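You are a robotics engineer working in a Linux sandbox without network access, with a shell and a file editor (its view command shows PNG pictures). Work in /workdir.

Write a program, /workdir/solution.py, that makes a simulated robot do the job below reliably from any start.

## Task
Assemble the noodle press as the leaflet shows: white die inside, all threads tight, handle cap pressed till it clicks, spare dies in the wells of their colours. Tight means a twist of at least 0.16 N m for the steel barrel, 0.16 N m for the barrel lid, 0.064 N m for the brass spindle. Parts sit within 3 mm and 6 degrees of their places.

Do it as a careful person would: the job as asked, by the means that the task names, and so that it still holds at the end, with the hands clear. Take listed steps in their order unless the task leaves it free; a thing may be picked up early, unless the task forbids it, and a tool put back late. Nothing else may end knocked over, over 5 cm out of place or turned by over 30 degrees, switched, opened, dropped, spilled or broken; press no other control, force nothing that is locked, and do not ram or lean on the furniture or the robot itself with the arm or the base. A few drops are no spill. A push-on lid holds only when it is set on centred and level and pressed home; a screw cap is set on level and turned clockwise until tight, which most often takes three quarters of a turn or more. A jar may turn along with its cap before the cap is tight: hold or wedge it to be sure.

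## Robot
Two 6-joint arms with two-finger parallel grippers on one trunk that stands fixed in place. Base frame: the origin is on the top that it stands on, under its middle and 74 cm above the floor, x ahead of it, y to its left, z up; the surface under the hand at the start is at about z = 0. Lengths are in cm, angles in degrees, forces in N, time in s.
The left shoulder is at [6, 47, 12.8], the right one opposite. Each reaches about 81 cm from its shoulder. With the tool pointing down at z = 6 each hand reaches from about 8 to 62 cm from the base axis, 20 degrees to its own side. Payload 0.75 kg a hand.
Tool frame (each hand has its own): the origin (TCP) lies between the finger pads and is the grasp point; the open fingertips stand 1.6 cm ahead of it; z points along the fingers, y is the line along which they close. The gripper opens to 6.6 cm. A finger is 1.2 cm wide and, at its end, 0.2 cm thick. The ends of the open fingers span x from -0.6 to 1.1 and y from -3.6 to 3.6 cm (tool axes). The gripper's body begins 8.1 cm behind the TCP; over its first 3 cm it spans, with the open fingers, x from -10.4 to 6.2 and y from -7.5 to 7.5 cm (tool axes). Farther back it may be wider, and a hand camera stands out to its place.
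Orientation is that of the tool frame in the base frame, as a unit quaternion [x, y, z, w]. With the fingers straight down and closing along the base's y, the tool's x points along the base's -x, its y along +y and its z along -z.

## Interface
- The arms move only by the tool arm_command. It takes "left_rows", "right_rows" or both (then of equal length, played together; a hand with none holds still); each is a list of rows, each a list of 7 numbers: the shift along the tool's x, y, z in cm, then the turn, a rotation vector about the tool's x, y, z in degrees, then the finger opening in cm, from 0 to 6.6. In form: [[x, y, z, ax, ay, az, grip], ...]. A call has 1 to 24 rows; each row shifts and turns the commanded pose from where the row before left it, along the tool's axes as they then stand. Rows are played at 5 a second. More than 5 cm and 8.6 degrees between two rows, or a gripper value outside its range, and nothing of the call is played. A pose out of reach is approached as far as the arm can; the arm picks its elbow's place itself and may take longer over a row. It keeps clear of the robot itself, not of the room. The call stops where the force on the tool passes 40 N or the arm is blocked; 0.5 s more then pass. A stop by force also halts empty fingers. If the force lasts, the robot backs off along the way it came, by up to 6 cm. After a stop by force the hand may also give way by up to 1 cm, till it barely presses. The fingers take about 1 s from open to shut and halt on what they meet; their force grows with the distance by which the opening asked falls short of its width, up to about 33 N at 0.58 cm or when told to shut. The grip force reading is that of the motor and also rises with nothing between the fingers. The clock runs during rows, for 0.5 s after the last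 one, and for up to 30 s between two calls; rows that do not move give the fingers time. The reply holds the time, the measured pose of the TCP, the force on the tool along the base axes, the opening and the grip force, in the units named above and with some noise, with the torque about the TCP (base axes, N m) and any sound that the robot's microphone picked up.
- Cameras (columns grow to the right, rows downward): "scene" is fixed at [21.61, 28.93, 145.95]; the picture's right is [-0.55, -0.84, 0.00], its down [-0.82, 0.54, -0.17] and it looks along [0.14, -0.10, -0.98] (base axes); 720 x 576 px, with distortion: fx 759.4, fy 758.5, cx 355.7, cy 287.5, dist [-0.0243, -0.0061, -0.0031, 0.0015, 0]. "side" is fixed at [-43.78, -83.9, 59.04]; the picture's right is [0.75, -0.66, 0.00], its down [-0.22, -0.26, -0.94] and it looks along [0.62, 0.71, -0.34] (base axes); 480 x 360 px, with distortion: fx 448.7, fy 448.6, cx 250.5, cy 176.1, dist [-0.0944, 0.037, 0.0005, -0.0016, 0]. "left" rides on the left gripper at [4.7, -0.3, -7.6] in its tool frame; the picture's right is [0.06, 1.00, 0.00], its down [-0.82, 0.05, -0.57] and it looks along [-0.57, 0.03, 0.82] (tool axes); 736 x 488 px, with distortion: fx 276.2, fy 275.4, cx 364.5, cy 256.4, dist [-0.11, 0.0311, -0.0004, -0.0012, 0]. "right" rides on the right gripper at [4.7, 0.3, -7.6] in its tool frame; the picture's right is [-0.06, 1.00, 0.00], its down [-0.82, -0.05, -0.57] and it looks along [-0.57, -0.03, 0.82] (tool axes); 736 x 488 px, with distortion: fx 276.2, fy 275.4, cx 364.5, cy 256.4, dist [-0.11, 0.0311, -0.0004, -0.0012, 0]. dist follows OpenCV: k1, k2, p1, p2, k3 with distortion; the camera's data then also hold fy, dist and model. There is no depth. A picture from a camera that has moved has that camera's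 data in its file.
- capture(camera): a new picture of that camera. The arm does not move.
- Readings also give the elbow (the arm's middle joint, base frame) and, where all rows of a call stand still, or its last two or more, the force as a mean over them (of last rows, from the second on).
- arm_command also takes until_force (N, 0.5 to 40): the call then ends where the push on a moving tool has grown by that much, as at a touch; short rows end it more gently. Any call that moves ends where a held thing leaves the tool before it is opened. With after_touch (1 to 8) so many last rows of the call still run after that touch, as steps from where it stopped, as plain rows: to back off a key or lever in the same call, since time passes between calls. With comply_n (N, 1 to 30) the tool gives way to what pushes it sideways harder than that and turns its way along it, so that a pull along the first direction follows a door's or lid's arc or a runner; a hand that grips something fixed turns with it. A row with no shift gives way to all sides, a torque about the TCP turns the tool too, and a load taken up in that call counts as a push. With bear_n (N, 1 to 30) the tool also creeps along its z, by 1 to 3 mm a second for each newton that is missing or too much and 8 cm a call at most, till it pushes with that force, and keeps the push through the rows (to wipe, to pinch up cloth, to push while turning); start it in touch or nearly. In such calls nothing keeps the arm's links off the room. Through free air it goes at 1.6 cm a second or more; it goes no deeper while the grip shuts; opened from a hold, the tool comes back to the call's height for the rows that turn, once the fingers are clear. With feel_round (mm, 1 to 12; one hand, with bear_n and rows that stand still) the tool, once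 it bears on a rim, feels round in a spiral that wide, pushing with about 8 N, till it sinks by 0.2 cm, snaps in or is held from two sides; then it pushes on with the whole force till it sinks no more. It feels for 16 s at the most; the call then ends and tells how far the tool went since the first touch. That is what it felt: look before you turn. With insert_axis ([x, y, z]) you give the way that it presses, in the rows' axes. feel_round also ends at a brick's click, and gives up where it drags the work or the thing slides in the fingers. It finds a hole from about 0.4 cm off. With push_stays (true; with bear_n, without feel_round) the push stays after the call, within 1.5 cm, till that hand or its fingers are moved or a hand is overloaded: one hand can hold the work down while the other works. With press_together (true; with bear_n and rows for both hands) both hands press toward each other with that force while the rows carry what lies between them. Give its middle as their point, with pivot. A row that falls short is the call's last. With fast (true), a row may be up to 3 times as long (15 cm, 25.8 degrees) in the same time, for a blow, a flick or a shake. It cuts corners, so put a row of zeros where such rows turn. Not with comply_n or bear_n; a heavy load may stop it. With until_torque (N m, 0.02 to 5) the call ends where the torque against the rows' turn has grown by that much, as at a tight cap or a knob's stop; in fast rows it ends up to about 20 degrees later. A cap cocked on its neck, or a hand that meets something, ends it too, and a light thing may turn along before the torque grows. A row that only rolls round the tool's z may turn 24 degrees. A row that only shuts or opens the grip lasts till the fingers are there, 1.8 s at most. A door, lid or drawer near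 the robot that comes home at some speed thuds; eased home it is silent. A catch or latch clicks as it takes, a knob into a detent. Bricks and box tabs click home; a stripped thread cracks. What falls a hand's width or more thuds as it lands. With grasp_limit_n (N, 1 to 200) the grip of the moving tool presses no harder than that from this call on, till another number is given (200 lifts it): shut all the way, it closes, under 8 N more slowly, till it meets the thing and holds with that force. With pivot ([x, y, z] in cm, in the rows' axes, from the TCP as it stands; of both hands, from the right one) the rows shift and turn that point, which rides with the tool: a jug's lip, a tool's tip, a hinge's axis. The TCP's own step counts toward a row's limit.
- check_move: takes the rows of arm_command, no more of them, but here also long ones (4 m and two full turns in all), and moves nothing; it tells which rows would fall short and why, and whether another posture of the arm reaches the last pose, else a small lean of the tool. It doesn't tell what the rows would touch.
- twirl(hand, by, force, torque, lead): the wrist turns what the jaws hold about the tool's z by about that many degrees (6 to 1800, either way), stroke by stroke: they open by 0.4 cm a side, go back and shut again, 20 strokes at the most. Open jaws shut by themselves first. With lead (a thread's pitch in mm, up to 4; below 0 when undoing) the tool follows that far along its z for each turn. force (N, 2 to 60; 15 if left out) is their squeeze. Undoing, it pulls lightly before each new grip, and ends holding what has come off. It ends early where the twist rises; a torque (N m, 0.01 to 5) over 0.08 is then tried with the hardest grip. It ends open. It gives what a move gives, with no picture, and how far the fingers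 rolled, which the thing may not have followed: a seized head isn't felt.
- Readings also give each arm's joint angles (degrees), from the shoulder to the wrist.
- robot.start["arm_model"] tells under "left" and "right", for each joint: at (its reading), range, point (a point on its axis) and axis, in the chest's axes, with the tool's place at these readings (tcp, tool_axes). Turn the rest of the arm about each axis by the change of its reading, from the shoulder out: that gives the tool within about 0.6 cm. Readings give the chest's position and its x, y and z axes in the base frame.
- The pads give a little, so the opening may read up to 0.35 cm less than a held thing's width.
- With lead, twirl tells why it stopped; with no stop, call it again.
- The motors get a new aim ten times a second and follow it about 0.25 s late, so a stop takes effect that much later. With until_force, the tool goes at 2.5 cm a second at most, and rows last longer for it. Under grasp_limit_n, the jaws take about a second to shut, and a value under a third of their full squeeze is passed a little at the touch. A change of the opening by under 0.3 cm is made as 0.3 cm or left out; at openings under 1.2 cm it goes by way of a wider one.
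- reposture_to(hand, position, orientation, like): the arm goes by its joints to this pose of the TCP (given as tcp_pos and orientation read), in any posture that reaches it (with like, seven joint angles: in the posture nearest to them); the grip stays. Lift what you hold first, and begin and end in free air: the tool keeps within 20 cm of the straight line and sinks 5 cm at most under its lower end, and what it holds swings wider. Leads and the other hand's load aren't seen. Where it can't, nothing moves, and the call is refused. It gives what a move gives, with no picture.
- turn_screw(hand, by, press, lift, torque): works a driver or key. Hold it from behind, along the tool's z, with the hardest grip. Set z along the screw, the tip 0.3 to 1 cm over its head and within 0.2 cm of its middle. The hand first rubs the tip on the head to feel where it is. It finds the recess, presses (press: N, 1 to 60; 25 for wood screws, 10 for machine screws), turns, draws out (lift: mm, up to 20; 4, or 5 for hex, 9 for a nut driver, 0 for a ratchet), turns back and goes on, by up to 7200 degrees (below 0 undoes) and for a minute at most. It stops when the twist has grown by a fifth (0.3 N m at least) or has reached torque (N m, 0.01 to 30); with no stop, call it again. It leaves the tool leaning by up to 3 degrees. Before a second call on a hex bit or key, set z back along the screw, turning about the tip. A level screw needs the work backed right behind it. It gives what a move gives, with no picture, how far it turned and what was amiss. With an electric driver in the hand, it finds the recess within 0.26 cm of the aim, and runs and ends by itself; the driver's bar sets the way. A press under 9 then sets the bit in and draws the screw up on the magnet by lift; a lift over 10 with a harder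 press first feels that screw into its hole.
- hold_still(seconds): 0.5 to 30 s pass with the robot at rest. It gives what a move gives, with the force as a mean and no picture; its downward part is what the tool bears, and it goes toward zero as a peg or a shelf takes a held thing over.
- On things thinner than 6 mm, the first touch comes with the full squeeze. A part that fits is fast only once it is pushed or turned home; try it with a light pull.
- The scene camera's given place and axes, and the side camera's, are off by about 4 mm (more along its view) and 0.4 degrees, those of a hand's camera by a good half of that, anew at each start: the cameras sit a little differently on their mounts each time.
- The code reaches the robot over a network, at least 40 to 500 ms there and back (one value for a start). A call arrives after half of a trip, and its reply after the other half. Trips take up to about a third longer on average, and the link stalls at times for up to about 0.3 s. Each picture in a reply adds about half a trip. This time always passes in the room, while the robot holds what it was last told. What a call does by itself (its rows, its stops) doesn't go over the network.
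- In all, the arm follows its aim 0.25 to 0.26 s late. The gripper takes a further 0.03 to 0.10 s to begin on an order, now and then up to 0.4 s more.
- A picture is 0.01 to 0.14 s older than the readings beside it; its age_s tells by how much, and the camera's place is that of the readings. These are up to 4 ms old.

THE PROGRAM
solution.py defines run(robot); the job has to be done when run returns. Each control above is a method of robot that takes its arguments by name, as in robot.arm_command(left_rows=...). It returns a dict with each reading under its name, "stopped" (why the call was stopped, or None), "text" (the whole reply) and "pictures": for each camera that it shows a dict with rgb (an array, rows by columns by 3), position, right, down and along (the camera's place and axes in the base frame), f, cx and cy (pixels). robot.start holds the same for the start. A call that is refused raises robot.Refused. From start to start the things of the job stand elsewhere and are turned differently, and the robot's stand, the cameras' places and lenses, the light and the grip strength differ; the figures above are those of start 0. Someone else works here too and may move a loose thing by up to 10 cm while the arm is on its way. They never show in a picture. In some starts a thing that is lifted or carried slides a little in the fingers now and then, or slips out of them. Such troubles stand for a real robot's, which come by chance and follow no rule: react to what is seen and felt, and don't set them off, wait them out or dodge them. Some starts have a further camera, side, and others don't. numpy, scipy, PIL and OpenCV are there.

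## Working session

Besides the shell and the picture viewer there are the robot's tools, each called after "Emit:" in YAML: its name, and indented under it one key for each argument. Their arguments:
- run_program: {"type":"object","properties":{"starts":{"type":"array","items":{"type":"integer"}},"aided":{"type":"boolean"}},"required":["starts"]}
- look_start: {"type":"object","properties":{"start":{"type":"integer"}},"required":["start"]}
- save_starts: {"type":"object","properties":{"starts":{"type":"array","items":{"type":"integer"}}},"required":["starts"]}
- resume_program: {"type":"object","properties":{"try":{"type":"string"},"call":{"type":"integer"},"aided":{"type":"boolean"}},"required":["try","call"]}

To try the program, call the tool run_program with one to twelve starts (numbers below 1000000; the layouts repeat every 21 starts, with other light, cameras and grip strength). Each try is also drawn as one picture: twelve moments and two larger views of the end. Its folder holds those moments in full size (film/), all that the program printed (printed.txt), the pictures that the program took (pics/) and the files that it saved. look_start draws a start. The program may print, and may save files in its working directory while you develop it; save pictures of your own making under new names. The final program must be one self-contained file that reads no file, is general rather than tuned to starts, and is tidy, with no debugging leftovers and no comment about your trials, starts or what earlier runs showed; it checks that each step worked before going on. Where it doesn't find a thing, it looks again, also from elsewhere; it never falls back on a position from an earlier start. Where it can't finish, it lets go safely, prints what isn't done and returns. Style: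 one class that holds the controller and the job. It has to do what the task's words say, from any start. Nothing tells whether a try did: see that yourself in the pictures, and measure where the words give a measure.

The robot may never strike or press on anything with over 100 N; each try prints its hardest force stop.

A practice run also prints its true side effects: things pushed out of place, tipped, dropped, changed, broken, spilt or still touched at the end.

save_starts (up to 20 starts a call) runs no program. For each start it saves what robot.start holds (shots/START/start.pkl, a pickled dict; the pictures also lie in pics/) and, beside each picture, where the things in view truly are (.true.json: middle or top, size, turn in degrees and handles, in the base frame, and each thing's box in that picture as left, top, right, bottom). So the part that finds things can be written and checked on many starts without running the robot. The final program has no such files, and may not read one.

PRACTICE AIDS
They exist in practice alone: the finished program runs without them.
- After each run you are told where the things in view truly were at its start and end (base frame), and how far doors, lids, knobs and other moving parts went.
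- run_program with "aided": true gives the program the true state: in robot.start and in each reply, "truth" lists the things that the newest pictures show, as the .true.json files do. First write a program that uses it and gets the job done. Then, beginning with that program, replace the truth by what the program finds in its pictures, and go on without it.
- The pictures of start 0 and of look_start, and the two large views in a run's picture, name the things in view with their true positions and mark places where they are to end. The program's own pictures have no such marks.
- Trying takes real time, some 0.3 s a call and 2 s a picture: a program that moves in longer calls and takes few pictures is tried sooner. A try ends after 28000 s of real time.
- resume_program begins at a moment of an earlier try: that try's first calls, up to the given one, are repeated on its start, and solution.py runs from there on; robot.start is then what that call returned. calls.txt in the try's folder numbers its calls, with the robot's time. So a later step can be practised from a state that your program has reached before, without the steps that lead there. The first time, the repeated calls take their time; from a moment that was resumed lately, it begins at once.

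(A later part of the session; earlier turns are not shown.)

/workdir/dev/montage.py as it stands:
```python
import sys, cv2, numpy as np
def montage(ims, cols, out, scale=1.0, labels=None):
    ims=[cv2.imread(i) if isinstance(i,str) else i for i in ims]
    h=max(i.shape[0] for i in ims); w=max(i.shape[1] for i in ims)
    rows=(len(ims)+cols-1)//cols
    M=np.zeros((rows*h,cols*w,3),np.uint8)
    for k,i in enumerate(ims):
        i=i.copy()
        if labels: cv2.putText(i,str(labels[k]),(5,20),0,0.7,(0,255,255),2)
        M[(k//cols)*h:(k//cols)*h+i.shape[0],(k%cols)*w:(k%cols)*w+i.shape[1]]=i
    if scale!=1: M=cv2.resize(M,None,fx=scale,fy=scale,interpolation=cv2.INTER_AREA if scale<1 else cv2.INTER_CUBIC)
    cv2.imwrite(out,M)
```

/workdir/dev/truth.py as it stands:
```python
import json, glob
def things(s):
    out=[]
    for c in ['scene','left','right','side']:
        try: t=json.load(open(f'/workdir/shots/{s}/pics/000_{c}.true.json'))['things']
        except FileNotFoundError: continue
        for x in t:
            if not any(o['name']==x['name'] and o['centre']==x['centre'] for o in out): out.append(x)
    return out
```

View /workdir/out/m.png

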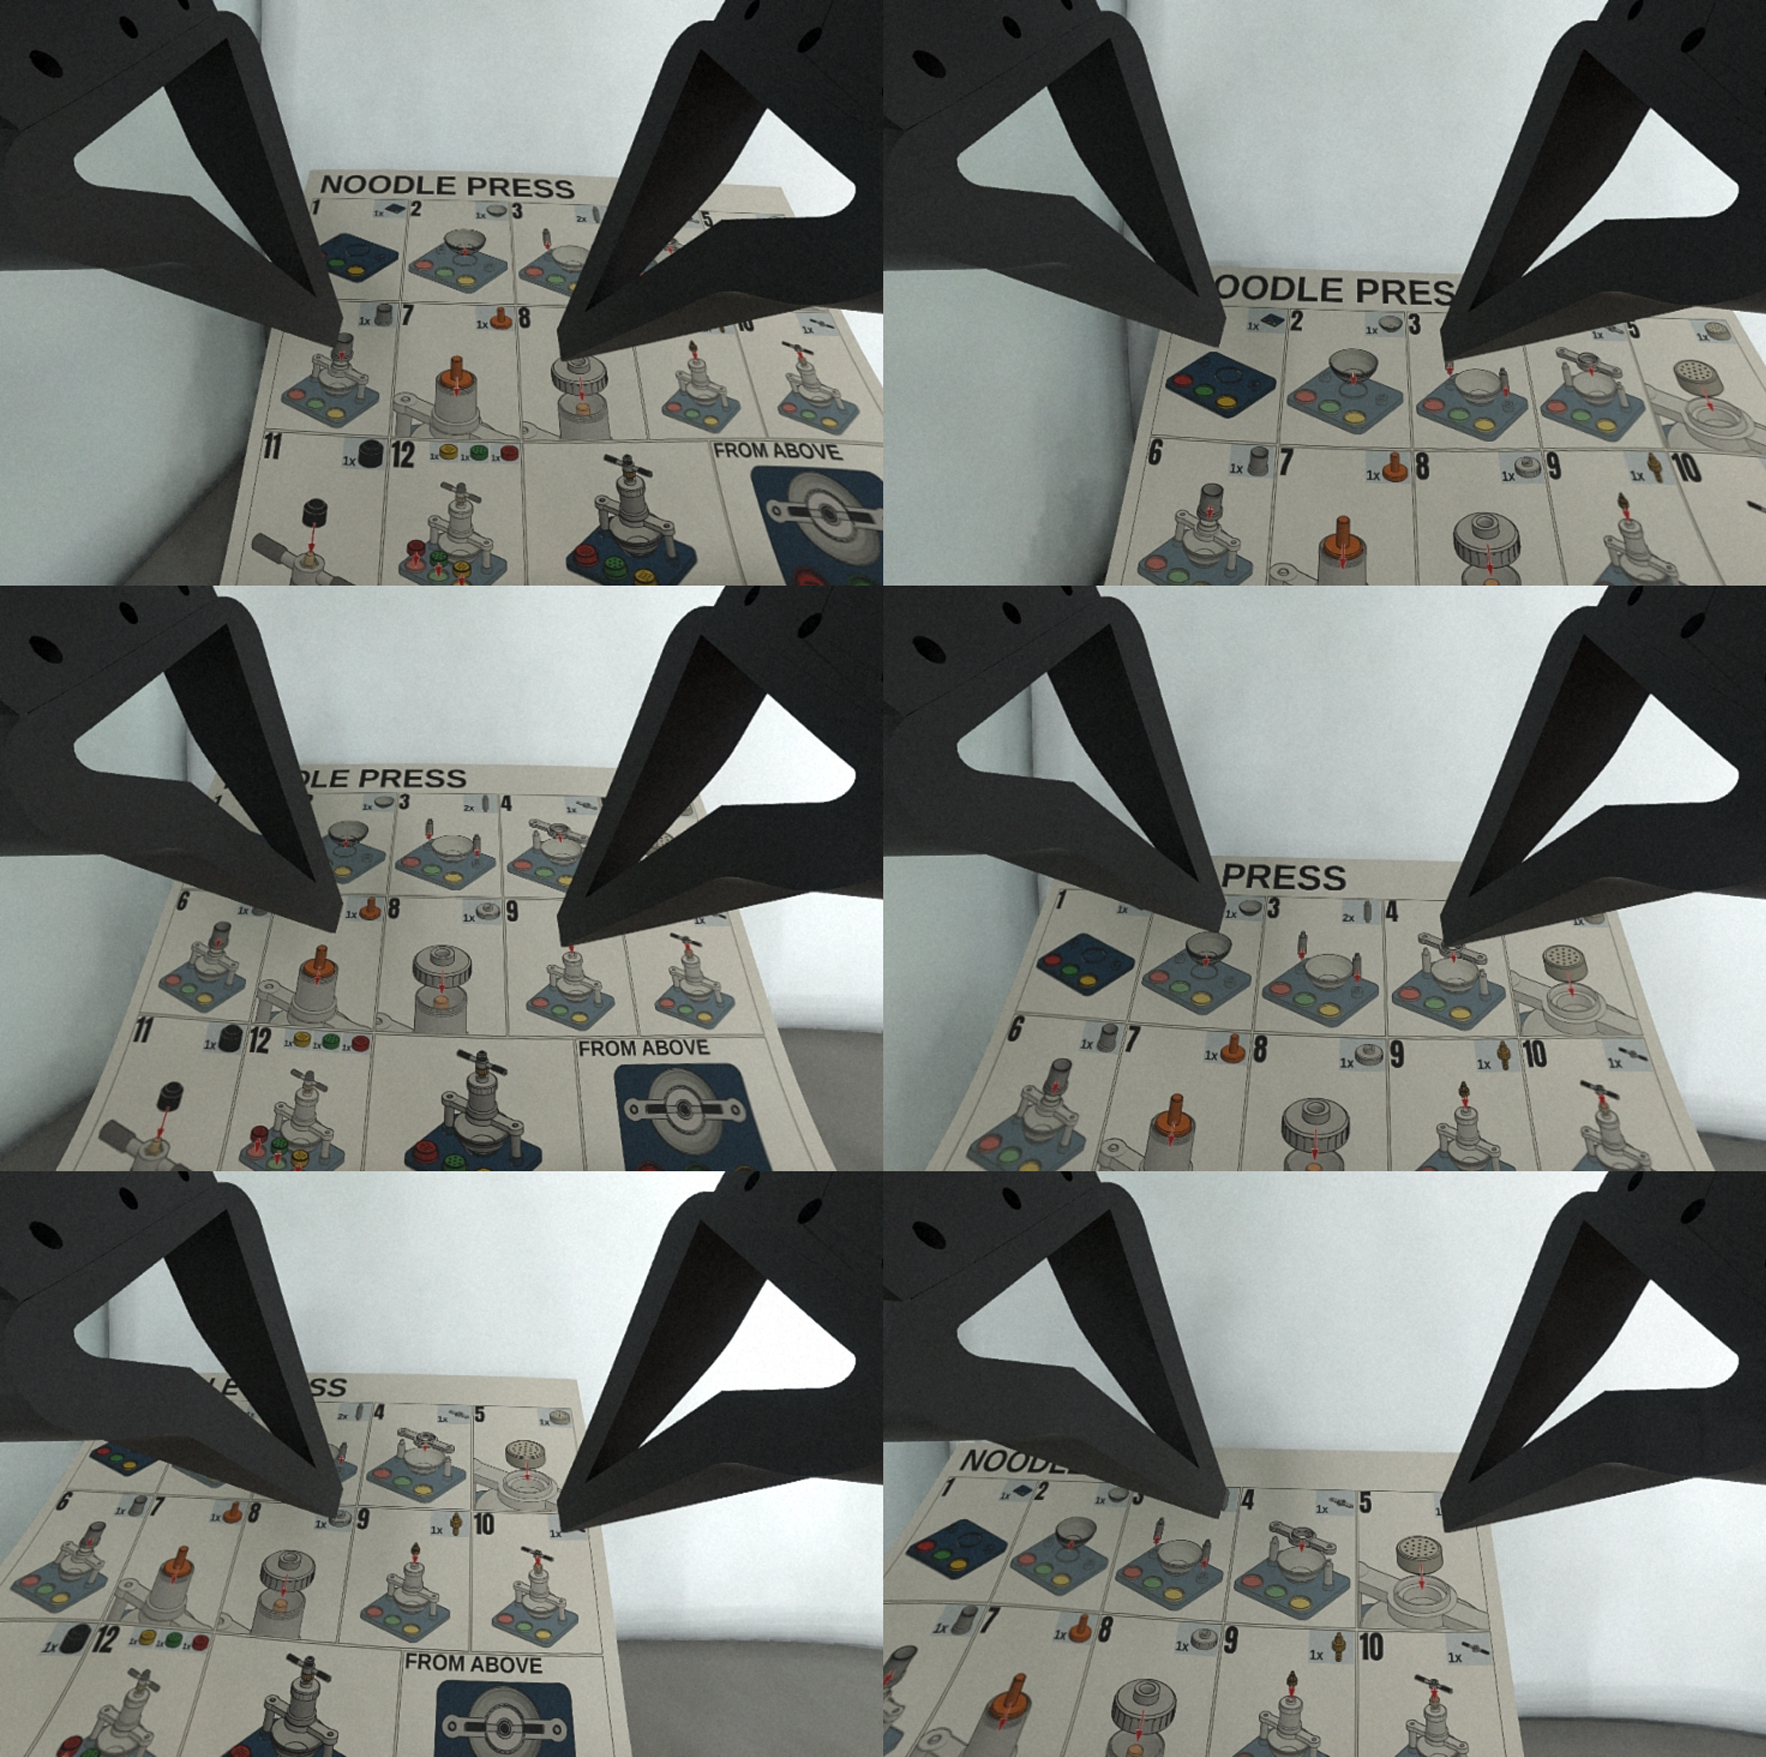

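```bash
cd /workdir; which gcc cc g++ clang; pip list 2>/dev/null | head -40; cat > dev/arm.py <<'EOF'
import os, sys, numpy as np, cv2, pickle
from scipy.spatial.transform import Rotation as Rot

DOWN = np.diag([-1.0, 1.0, -1.0])
def rz(a): return Rot.from_euler('z', a, degrees=True).as_matrix()
def ry(a): return Rot.from_euler('y', a, degrees=True).as_matrix()
def rx(a): return Rot.from_euler('x', a, degrees=True).as_matrix()

class A:
    def __init__(s, robot):
        s.r = robot; s.last = robot.start; s.n = 0
        s.cmd = {h: s.pose(h) for h in ('left', 'right')}
        s.grip = {'left': 6.6, 'right': 6.6}
        os.makedirs('obs', exist_ok=True)
        pickle.dump({k: v for k, v in robot.start.items() if k != 'pictures'}, open('obs/start.pkl', 'wb'))
    def pose(s, h):
        return np.array(s.last[h + '_tcp_pos']), Rot.from_quat(s.last[h + '_orientation']).as_matrix()
    def move(s, h, p, R, g=None, quiet=False, step=3, **kw):
        p0, R0 = s.cmd[h]; p = np.array(p, float)
        g = s.grip[h] if g is None else g
        rv = Rot.from_matrix(R0.T @ R).as_rotvec(degrees=True)
        n = int(max(1, np.ceil(np.linalg.norm(p - p0) / step), np.ceil(np.linalg.norm(rv) / 8)))
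        rows = []
        for i in range(n):
            Ri = R0 @ Rot.from_rotvec(rv * i / n, degrees=True).as_matrix()
            rows.append([*(Ri.T @ (p - p0) / n), *(rv / n), g])
        for k in range(0, n, 24):
            s.last = s.r.arm_command(**{h + '_rows': [[float(x) for x in r] for r in rows[k:k + 24]]}, **kw)
        s.cmd[h] = (p, R); s.grip[h] = g
        q, Q = s.pose(h)
        if not quiet or s.last['stopped'] or np.linalg.norm(q - p) > 1.5:
            print(h, p.round(1), 'err', (q - p).round(2), Rot.from_matrix(Q @ R.T).as_rotvec(degrees=True).round(1), s.last['stopped'], s.last['time'])
        return s.last
    def snap(s, cam, tag=''):
        c = s.r.capture(camera=cam)
        d = dict(pic=c['pictures'][cam], cam=cam, tag=tag, read={k: v for k, v in s.last.items() if k != 'pictures'}, cmd=dict(s.cmd), truth=c.get('truth'))
        pickle.dump(d, open('obs/%03d_%s_%s.pkl' % (s.n, cam, tag), 'wb')); s.n += 1
        return d
    def look(s, h, target, dist, yaw, pitch, tag=''):
        """camera `dist` from target, which shows 20 degrees above the picture's middle"""
        R = rz(yaw) @ ry(pitch) @ DOWN
        d = np.array([-np.sin(np.radians(12)), 0, np.cos(np.radians(12))])
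        p = np.array(target) - R @ (np.array([4.7, 0, -7.6]) + dist * d)
        s.move(h, p, R, quiet=True)
        return s.snap(h, tag)
EOF
cat > solution.py <<'EOF'
import sys; sys.path.insert(0, '/workdir/dev')
from arm import *
def run(robot):
    a = A(robot)
    F = [39.1, 8.8, 2.0]
    a.move('left', [30, 45, 30], DOWN)
    for (d, yaw, pitch) in [(28,0,0),(20,0,0),(20,0,15),(20,40,0),(20,80,0),(20,80,-25),(20,40,-25),(28,40,-25),(20,120,0),(20,150,0),(16,60,0),(16,0,0),(20,-40,0),(28,-40,0),(36,0,0),(28,0,0)]:
        a.look('right', F, d, yaw, pitch, 'foot')
    a.move('right', [25, -35, 25], DOWN)
    for (d, yaw, pitch) in [(28,0,0),(20,0,0),(20,0,15),(20,-40,0),(20,-80,0),(20,-80,-25),(20,-40,-25),(28,-40,-25),(20,-120,0),(20,-150,0),(16,-60,0),(16,0,0),(20,40,0),(28,40,0),(36,0,0),(28,0,0)]:
        a.look('left', F, d, yaw, pitch, 'foot')
    a.move('left', [40, 35, 25], DOWN)
    for z, x in ((6, 56.5), (13, 61.7), (20, 66.8)):
        for y in (52, 43, 34, 25):
            a.look('left', [x, y, z], 13, 0, -40, 'leaf')
    a.move('left', [30, 45, 30], DOWN)
    a.snap('scene')
EOF
```

```text
which: no gcc in (/usr/local/sbin:/usr/local/bin:/usr/sbin:/usr/bin:/sbin:/bin)
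which: no cc in (/usr/local/sbin:/usr/local/bin:/usr/sbin:/usr/bin:/sbin:/bin)
which: no g++ in (/usr/local/sbin:/usr/local/bin:/usr/sbin:/usr/bin:/sbin:/bin)
which: no clang in (/usr/local/sbin:/usr/local/bin:/usr/sbin:/usr/bin:/sbin:/bin)
```

Emit:
run_program:
  starts: [0]
  aided: true

```text
start 0: the program ran to its end; ended at 87 s after 93 calls; force stops 0; side effects: none; picture: runs/004_start0/film.png
truly, at the start (base frame, cm): noodle bowl middle [41.9, 27.8, 3.3], turned 162.0 degrees; steel pillar middle [33.2, 44.9, 4.7], turned 77.0 degrees; steel pillar middle [32.5, 50.2, 3.5], turned 60.0 degrees; press bridge middle [40.4, 47.0, 2.0], turned -100.0 degrees; white noodle die middle [14.3, 25.5, 0.8], turned -96.0 degrees; red noodle die middle [29.1, -27.7, 2.0], turned -178.0 degrees; green noodle die middle [25.7, 11.8, 2.0], turned 112.0 degrees; yellow noodle die middle [39.5, -24.6, 2.0], turned -168.0 degrees; orange piston middle [15.6, 32.0, 2.5], turned 9.0 degrees; cross handle middle [53.0, -17.9, 1.4], turned -34.0 degrees; steel barrel middle [27.7, 26.4, 4.1], turned -93.0 degrees; barrel lid middle [22.6, 0.7, 2.4], turned -26.0 degrees; brass spindle middle [53.0, 8.9, 1.4], turned -8.0 degrees; handle cap middle [30.3, -12.1, 2.0], turned 123.0 degrees; noodle press leaflet middle [61.9, 38.8, 13.3], turned -90.0 degrees; press foot middle [39.1, 8.8, 2.6], turned -90.0 degrees
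truly, at the end (base frame, cm): noodle bowl middle [41.9, 27.8, 3.3], turned 162.0 degrees; steel pillar middle [33.2, 44.9, 4.7], turned 77.0 degrees; steel pillar middle [32.5, 50.2, 3.5], turned 60.0 degrees; press bridge middle [40.4, 47.0, 2.0], turned -100.0 degrees; white noodle die middle [14.3, 25.5, 0.8], turned -96.0 degrees; red noodle die middle [29.1, -27.7, 2.0], turned -178.0 degrees; green noodle die middle [25.7, 11.8, 2.0], turned 112.0 degrees; yellow noodle die middle [39.5, -24.6, 2.0], turned -168.0 degrees; orange piston middle [15.6, 32.0, 2.5], turned 9.0 degrees; cross handle middle [53.0, -17.9, 1.4], turned -34.0 degrees; steel barrel middle [27.7, 26.4, 4.1], turned -93.0 degrees; barrel lid middle [22.6, 0.7, 2.4], turned -26.0 degrees; brass spindle middle [53.0, 8.9, 1.4], turned -8.0 degrees; handle cap middle [30.3, -12.1, 2.0], turned 123.0 degrees; yellow t-shirt middle [31.6, -41.2, 1.2], its own corners (two of the hem, then the upper outer ends) [[19.1, -34.1, 0.2], [20.4, -33.8, 1.2], [29.2, -42.2, 1.6], [29.7, -43.8, 0.5]], the middle of its top edge [21.8, -48.3, 0.9], 25% lying open; noodle press leaflet middle [61.9, 38.8, 13.3], turned -90.0 degrees
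22   0.95] [-0.2  0.1  0.2] None 2.9
right [39.6  8.8 14. ] err [ -2.73 -12.05  -0.92] [-1.9  1.4  0.1] None 4.2
right [42.7  8.8 13.4] err [ -3.95 -12.18   1.04] [-0.1 -5.8  0.1] None 5.2
right [39.5  9.1 14. ] err [ -3.83 -12.22  -0.96] [-1.6 -4.3 -0.3] None 7.1
right [39.2  9.3 14. ] err [ -3.88 -12.28  -1.07] [-1.7 -4.6 -0.2] None 8.8
right [38.3  4.3 13.1] err [ -3.98 -12.13  -0.54] [-1.5 -4.7  0.2] None 10.4
right [35.6  5.9 13.1] err [ -3.94 -12.59  -0.3 ] [-0.6 -5.2  0.5] None 12.0
right [31.9  2.8 19.5] err [ -4.11 -12.22  -0.85] [-1.  -5.5  0.3] None 13.3
right [38.8  9.3 14. ] err [ -4.15 -12.39   0.71] [ 0.1 -5.6 -0.3] None 16.1
right [38.6  9.1 14. ] err [ -3.95 -12.24   0.49] [-0.2 -5.5 -0.3] None 17.6
right [39.8 10.  10.1] err [ -3.85 -12.41   0.93] [-0.1 -5.8  0.6] None 20.7
right [40.5  8.8 10.1] err [ -3.66 -12.36  -0.27] [-1.  -5.   0.7] None 23.1
right [39.5  8.5 14. ] err [ -3.92 -12.45  -1.44] [-2.1 -4.4  0.7] None 24.7
right [38.2  9.5 21.8] err [ -4.72 -12.53   0.53] [-0.1 -5.7  0.2] None 26.0
right [36.3  8.8 29.6] err [ -4.78 -12.4   -1.71] [  0.5  -5.6 -10.7] None 27.4
right [38.   8.8 21.8] err [ -4.02 -12.31  -3.13] [ -1.5  -4.8 -10.4] None 28.7
right [ 25. -35.  25.] err [-11.79  -9.44  -3.55] [  1.   -6.1 -10.2] None 32.6
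left [39.2  8.3 14. ] err [ 0.19  0.1  -1.5 ] [1.7 0.8 0.7] None 41.6
left [39.5  9.1 14. ] err [ 0.09  0.21 -1.93] [ 1.7  0.7 -0.2] None 57.7
left [38.   8.8 21.8] err [ 0.3   0.11 -2.44] [1.9 0.7 4.1] None 61.9
left [40. 35. 25.] err [-1.41  0.02 -1.27] [0.3 0.3 4.1] None 64.4
left [54.7 52.  11.2] err [-3.    0.97 -0.21] [-0.5 -0.4  3.6] None 66.8
left [54.7 43.  11.2] err [-2.67  1.44 -0.69] [-0.8 -0.1  4.3] None 68.0
left [54.7 34.  11.2] err [-1.95  1.53 -0.73] [-0.5 -0.1  4.2] None 69.3
left [54.7 25.  11.2] err [-1.36  1.6  -0.7 ] [-0.4 -0.1  4.1] None 70.5
left [59.9 52.  18.2] err [-3.17  1.58 -1.75] [-0.7  1.   4. ] None 73.2
left [59.9 43.  18.2] err [-2.73  1.83 -1.38] [-0.6  0.8  4. ] None 74.5
left [59.9 34.  18.2] err [-1.95  1.85 -0.42] [-0.5 -0.   4.2] None 75.7
left [59.9 25.  18.2] err [-1.36  1.87 -0.57] [-0.3 -0.   4.1] None 77.0
left [65.  52.  25.2] err [-3.13  2.15 -0.72] [-0.6 -0.   4. ] None 79.7
left [65.  43.  25.2] err [-2.71  2.39 -0.66] [-0.7 -0.   4. ] None 80.9
left [65.  34.  25.2] err [-2.09  2.31 -0.61] [-0.5  0.1  4.1] None 82.2
left [65.  25.  25.2] err [-1.31  2.41 -0.51] [-0.4  0.2  3.9] None 83.4
left [30. 45. 30.] err [-2.19 -0.29 -0.63] [-0.2 -0.1  4.1] None 86.9
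```

```bash
cd /workdir; head -5 runs/004_start0/printed.txt; cd dev; cat > ld.py <<'EOF'
import pickle, glob, cv2, numpy as np
def load(run, pat='*'):
    d=glob.glob(f'/workdir/runs/{run:03d}_*')[0]
    return [dict(pickle.load(open(f,'rb')),file=f) for f in sorted(glob.glob(f'{d}/obs/[0-9]{pat}.pkl'))]
def bgr(o): return np.ascontiguousarray(o['pic']['rgb'][:,:,::-1])
EOF
python3 -c "
from montage import *; from ld import *
O=load(4,'*leaf')
montage([bgr(o)[::-1,::-1][200:,130:600] for o in O],4,'../out/m.png',1.0)
O=load(4,'*foot')
for o in O[:17]: print(o['read']['right_joint angles'], o['read']['right_tcp_pos'], o['read']['left_tcp_pos'], o['read']['stopped'])
print(O[1]['read']['text'][-400:])
montage([bgr(o) for o in O[16:]],4,'../out/m2.png',0.6)
"
```

```text
left [30. 45. 30.] err [ 0.44 -0.23 -0.21] [-0.2 -0.1  0.2] None 2.0
right [38.   8.8 21.8] err [ -2.56 -12.22   0.95] [-0.2  0.1  0.2] None 2.9
right [39.6  8.8 14. ] err [ -2.73 -12.05  -0.92] [-1.9  1.4  0.1] None 4.2
right [42.7  8.8 13.4] err [ -3.95 -12.18   1.04] [-0.1 -5.8  0.1] None 5.2
right [39.5  9.1 14. ] err [ -3.83 -12.22  -0.96] [-1.6 -4.3 -0.3] None 7.1
[56.0, 47.2, 0.0, 15.3, 0.0, 117.8, 55.8] [35.42, -3.42, 22.74] [30.36, 44.88, 29.79] None
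[54.8, 41.9, 0.0, 44.6, 0.1, 95.9, 54.6] [36.91, -3.25, 13.04] [30.34, 44.88, 29.78] None
[50.5, 55.0, 0.0, 17.5, 7.7, 113.4, 53.1] [38.77, -3.38, 14.46] [30.32, 44.89, 29.78] None
[57.7, 36.7, 0.0, 54.1, -4.5, 88.4, 18.0] [35.69, -3.07, 13.0] [30.29, 44.88, 29.79] None
[58.1, 36.3, 0.0, 55.0, -4.8, 87.8, -21.6] [35.31, -2.95, 12.89] [30.26, 44.89, 29.79] None
[50.9, 12.1, 0.0, 97.8, 10.5, 46.9, -36.0] [34.33, -7.83, 12.53] [30.24, 44.89, 29.79] None
[63.2, 10.4, 0.0, 101.1, -19.9, 44.7, 33.0] [31.66, -6.72, 12.77] [30.2, 44.92, 29.79] None
[67.2, -0.1, 0.0, 103.0, -19.9, 54.5, 34.3] [27.81, -9.45, 18.61] [30.19, 44.92, 29.79] None
[58.6, 33.1, 0.0, 57.2, -4.9, 86.8, -61.0] [34.68, -3.12, 14.67] [30.16, 44.92, 29.8] None
[58.6, 33.3, 0.0, 57.3, -4.9, 86.8, -90.9] [34.68, -3.17, 14.45] [30.15, 44.92, 29.81] None
[57.9, 36.9, 0.0, 57.7, -5.0, 82.6, -2.3] [35.94, -2.42, 10.98] [30.13, 44.93, 29.82] None
[56.4, 36.9, 0.0, 59.8, -4.8, 81.4, 56.3] [36.81, -3.56, 9.78] [30.11, 44.93, 29.83] None
[57.3, 34.8, 0.0, 58.2, -4.8, 86.4, 96.9] [35.6, -4.0, 12.52] [30.1, 44.93, 29.84] None
[59.9, 34.9, 0.0, 39.3, -5.0, 103.0, 98.5] [33.52, -3.01, 22.32] [30.09, 44.93, 29.84] None
[61.5, 41.5, 0.0, 15.3, -5.7, 120.5, 69.1] [31.54, -3.6, 27.9] [30.09, 44.93, 29.85] None
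[59.2, 34.0, 0.0, 48.0, -5.0, 97.2, 68.9] [33.96, -3.51, 18.66] [30.08, 44.93, 29.86] None
[24.1, -60.7, 0.0, 134.1, -2.0, 101.0, 34.1] [13.08, -44.58, 21.41] [37.99, 9.12, 22.05] None
ion: [-0.001, 1.0, -0.017, -0.012]
right_force: [5.0, 6.6, 1.5]
right_torque: [-0.12, 0.04, -0.02]
right_width: 6.6
right_gripper_force: 0.1
right_joint angles: [54.8, 41.9, 0.0, 44.6, 0.1, 95.9, 54.6]
right_elbow: [20.1, -27.01, 31.2]
right joints allow a turn about the tool's z of: [120.0, -230.0]
chest position: [0.01, -0.02, 12.8]
chest axes: [[1.0, 0.0, 0.0], [0.0, 1.0, 0.0], [0.0, 0.0, 1.0]]
```

View /workdir/out/m.png

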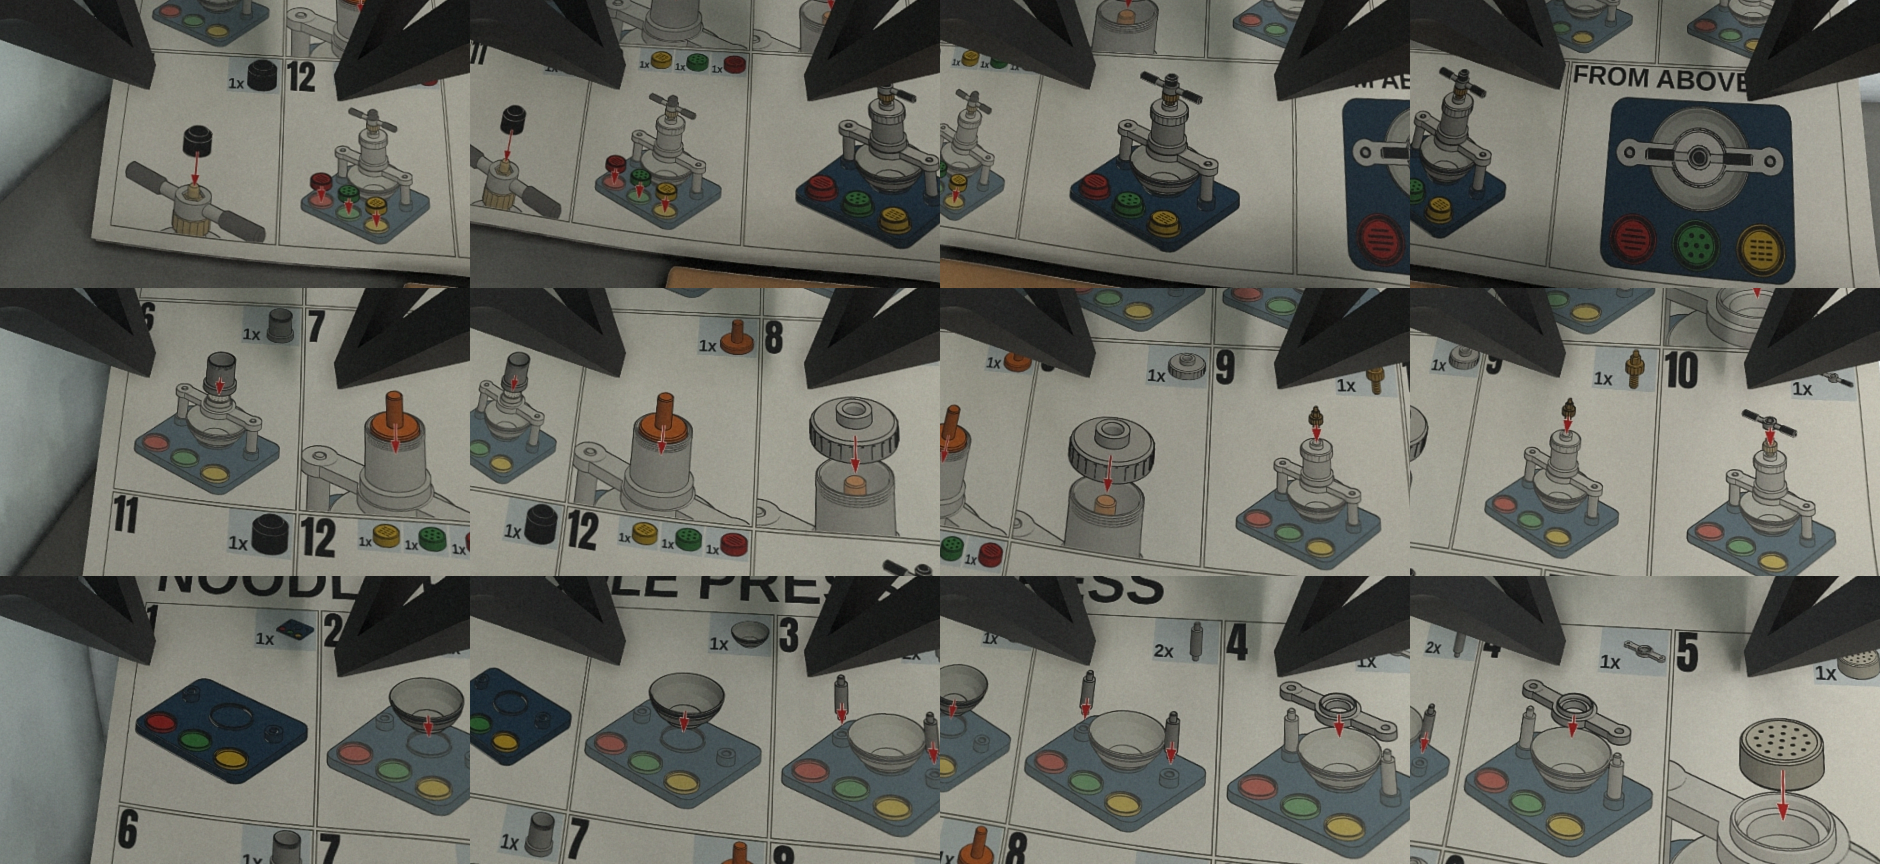

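View /workdir/out/m2.png

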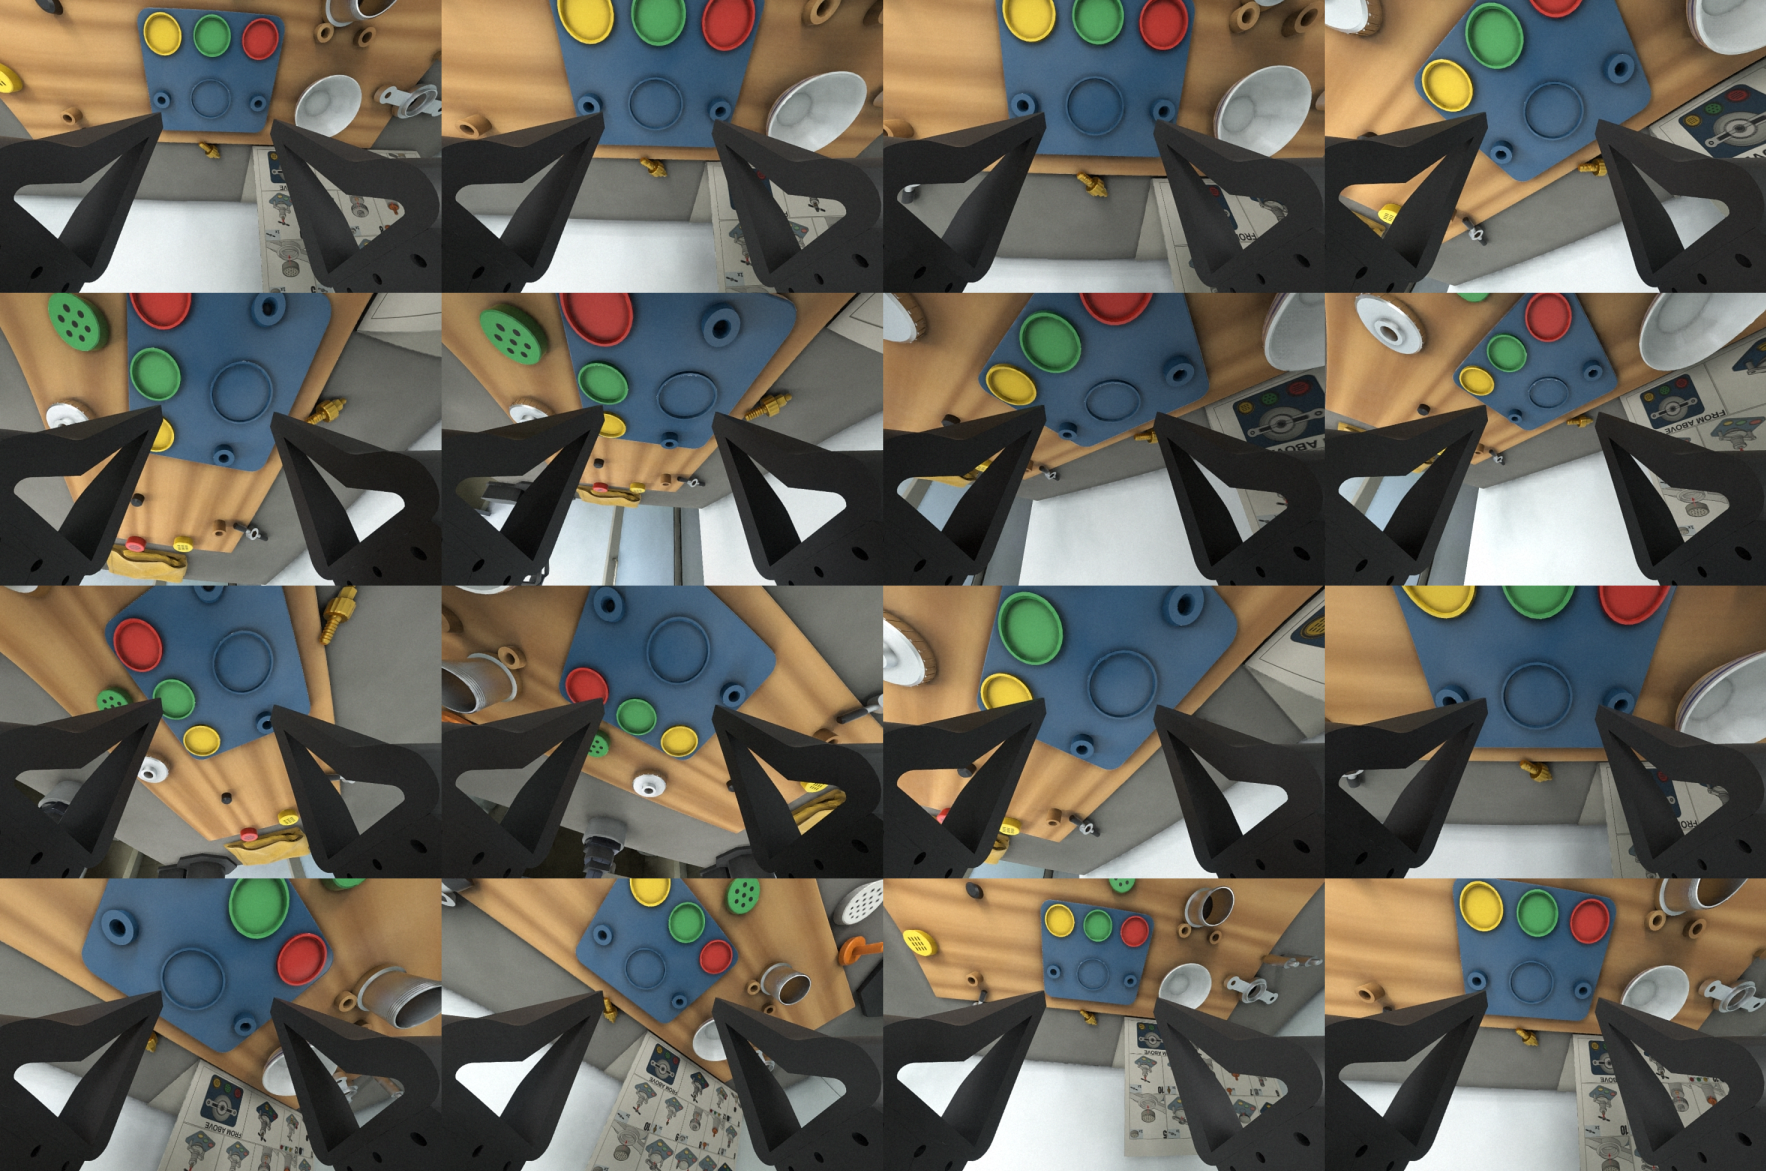

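```bash
cd /workdir
cd dev; python3 -c "
import pickle, numpy as np
from truth import *
for s in range(0,40):
    S=pickle.load(open(f'../shots/{s}/start.pkl','rb'))
    f=[t['centre'] for t in things(s) if t['name']=='press foot']
    p=S['pictures']
    if s<23 or s in(26,28): print(s,S['arm_model']['left']['point'][1],S['chest position'],f,list(p)[3:],p['scene']['position'],p['scene']['f'],p['left']['f'],p['left']['rgb'].shape,p['scene']['rgb'].shape)
"
cat > rect.py <<'EOF'
import numpy as np, cv2
def project(pic, P):
    R=np.array([pic['right'],pic['down'],pic['along']]); X=(P-pic['position'])@R.T
    x,y=X[...,0]/X[...,2],X[...,1]/X[...,2]; k1,k2,p1,p2,k3=pic['dist']; r2=x*x+y*y; g=1+k1*r2+k2*r2*r2+k3*r2**3
    return np.stack([pic['f']*(x*g+2*p1*x*y+p2*(r2+2*x*x))+pic['cx'], pic['fy']*(y*g+p1*(r2+2*y*y)+2*p2*x*y)+pic['cy']],-1)
def rect(pic,x0,x1,y0,y1,z,res):
    xs=np.arange(x1,x0,-1/res); ys=np.arange(y1,y0,-1/res)
    X,Y=np.meshgrid(xs,ys,indexing='ij'); uv=project(pic,np.stack([X,Y,np.full_like(X,z)],-1)).astype(np.float32)
    return cv2.remap(np.ascontiguousarray(pic['rgb'][:,:,::-1]),uv[...,0],uv[...,1],cv2.INTER_CUBIC)
EOF
python3 -c "
from rect import *; import pickle
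from montage import *
ims=[]
for s in (3,6,7):
    S=pickle.load(open(f'../shots/{s}/start.pkl','rb')); dy=-5*(s==7)
    ims.append(rect(S['pictures']['scene'],39.1-12,39.1+12,8.8-12+dy,8.8+12+dy,2.6,20))
montage(ims,3,'../out/m.png')
"
```

```text
0 [6.0, 47.0, 0.0] [0.01, -0.02, 12.8] [[39.1, 8.8, 2.6]] ['side'] [ 21.61  28.93 145.95] 759.4 276.2 (488, 736, 3) (576, 720, 3)
1 [6.0, 47.0, 0.0] [0.01, -0.0, 12.8] [[39.1, 8.8, 2.6]] ['side'] [-14.09  -2.67 137.93] 759.4 276.2 (488, 736, 3) (576, 720, 3)
2 [6.0, 47.0, 0.0] [0.01, -0.01, 12.79] [[39.1, 8.8, 2.6]] ['side'] [  8.86  21.6  108.67] 551.1 276.2 (488, 736, 3) (576, 720, 3)
3 [6.0, 47.0, 0.0] [0.01, -0.01, 12.81] [[39.1, 8.8, 2.6]] ['side'] [ 24.06  16.32 112.52] 607.1 276.2 (488, 736, 3) (576, 720, 3)
4 [6.0, 47.0, 0.0] [-0.02, -0.0, 12.8] [[39.1, 8.8, 2.6]] ['side'] [-14.05 -15.06 139.85] 759.4 276.2 (488, 736, 3) (576, 720, 3)
5 [6.0, 47.0, 0.0] [0.01, -0.02, 12.79] [[39.1, 3.8, 2.6]] ['side'] [  2.66 -11.82 146.58] 759.4 276.2 (488, 736, 3) (576, 720, 3)
6 [6.0, 47.0, 0.0] [-0.01, 0.0, 12.8] [[39.1, 8.8, 2.6]] ['side'] [  0.46  29.45 104.31] 622.0 276.2 (488, 736, 3) (576, 720, 3)
7 [6.0, 47.0, 0.0] [0.0, -0.01, 12.81] [[39.1, 3.8, 2.6]] ['side'] [ 52.98  -0.37 145.51] 759.4 276.2 (488, 736, 3) (576, 720, 3)
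8 [6.0, 47.0, 0.0] [0.01, -0.0, 12.79] [[39.1, 8.8, 2.6]] ['side'] [ 56.08  24.69 146.69] 670.2 276.2 (488, 736, 3) (576, 720, 3)
9 [6.0, 47.0, 0.0] [-0.0, -0.0, 12.79] [[39.1, 8.8, 2.6]] ['side'] [ 47.68  18.94 146.74] 759.4 276.2 (488, 736, 3) (576, 720, 3)
10 [6.0, 47.0, 0.0] [0.0, 0.0, 12.8] [[39.1, 8.8, 2.6]] ['side'] [ 48.71  -4.44 145.39] 746.1 276.2 (488, 736, 3) (576, 720, 3)
11 [6.0, 47.0, 0.0] [0.0, 0.02, 12.79] [[39.1, 8.8, 2.6]] ['side'] [ -0.98  18.89 105.94] 565.6 276.2 (488, 736, 3) (576, 720, 3)
12 [6.0, 47.0, 0.0] [0.0, -0.0, 12.81] [[39.1, 8.8, 2.6]] ['side'] [-15.26  27.18 140.59] 759.4 276.2 (488, 736, 3) (576, 720, 3)
13 [6.0, 47.0, 0.0] [-0.01, -0.0, 12.81] [[39.1, 8.8, 2.6]] ['side'] [ 47.21   8.8  111.96] 598.2 276.2 (488, 736, 3) (576, 720, 3)
14 [6.0, 47.0, 0.0] [0.01, 0.01, 12.81] [[39.1, 8.8, 2.6]] ['side'] [-10.8  -16.97 139.85] 707.3 276.2 (488, 736, 3) (576, 720, 3)
15 [6.0, 47.0, 0.0] [0.01, -0.01, 12.8] [[39.1, 8.8, 2.6]] ['side'] [ -6.87  28.6  108.67] 606.9 276.2 (488, 736, 3) (576, 720, 3)
16 [6.0, 47.0, 0.0] [-0.01, -0.0, 12.79] [[39.1, 8.8, 2.6]] ['side'] [ 27.64  36.42 144.71] 737.2 276.2 (488, 736, 3) (576, 720, 3)
17 [6.0, 47.0, 0.0] [-0.01, 0.0, 12.81] [[39.1, 8.8, 2.6]] ['side'] [  9.16  13.86 146.93] 759.4 276.2 (488, 736, 3) (576, 720, 3)
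18 [6.0, 47.0, 0.0] [-0.01, 0.0, 12.81] [] ['side'] [ 20.84 -11.55 108.79] 562.9 276.2 (488, 736, 3) (576, 720, 3)
19 [6.0, 47.0, 0.0] [0.0, -0.01, 12.79] [[39.1, 8.8, 2.6]] ['side'] [ 53.35  16.6  146.98] 759.4 276.2 (488, 736, 3) (576, 720, 3)
20 [6.0, 47.0, 0.0] [-0.01, 0.0, 12.78] [[39.1, 8.8, 2.6]] ['side'] [-16.02 -22.43 142.16] 759.4 276.2 (488, 736, 3) (576, 720, 3)
21 [6.0, 47.0, 0.0] [-0.0, -0.01, 12.79] [[39.1, 8.8, 2.6]] ['side'] [ 45.74   5.67 145.89] 744.1 276.2 (488, 736, 3) (576, 720, 3)
22 [6.0, 47.0, 0.0] [-0.01, -0.02, 12.8] [[39.1, 8.8, 2.6]] ['side'] [-10.31 -16.8  136.5 ] 681.3 276.2 (488, 736, 3) (576, 720, 3)
26 [6.0, 47.0, 0.0] [0.02, -0.0, 12.81] [[39.1, 3.8, 2.6]] ['side'] [-11.76  10.27 144.14] 759.4 276.2 (488, 736, 3) (576, 720, 3)
28 [6.0, 47.0, 0.0] [-0.01, 0.0, 12.81] [[39.1, 3.8, 2.6]] ['side'] [ 46.64   7.22 146.5 ] 759.4 276.2 (488, 736, 3) (576, 720, 3)
```

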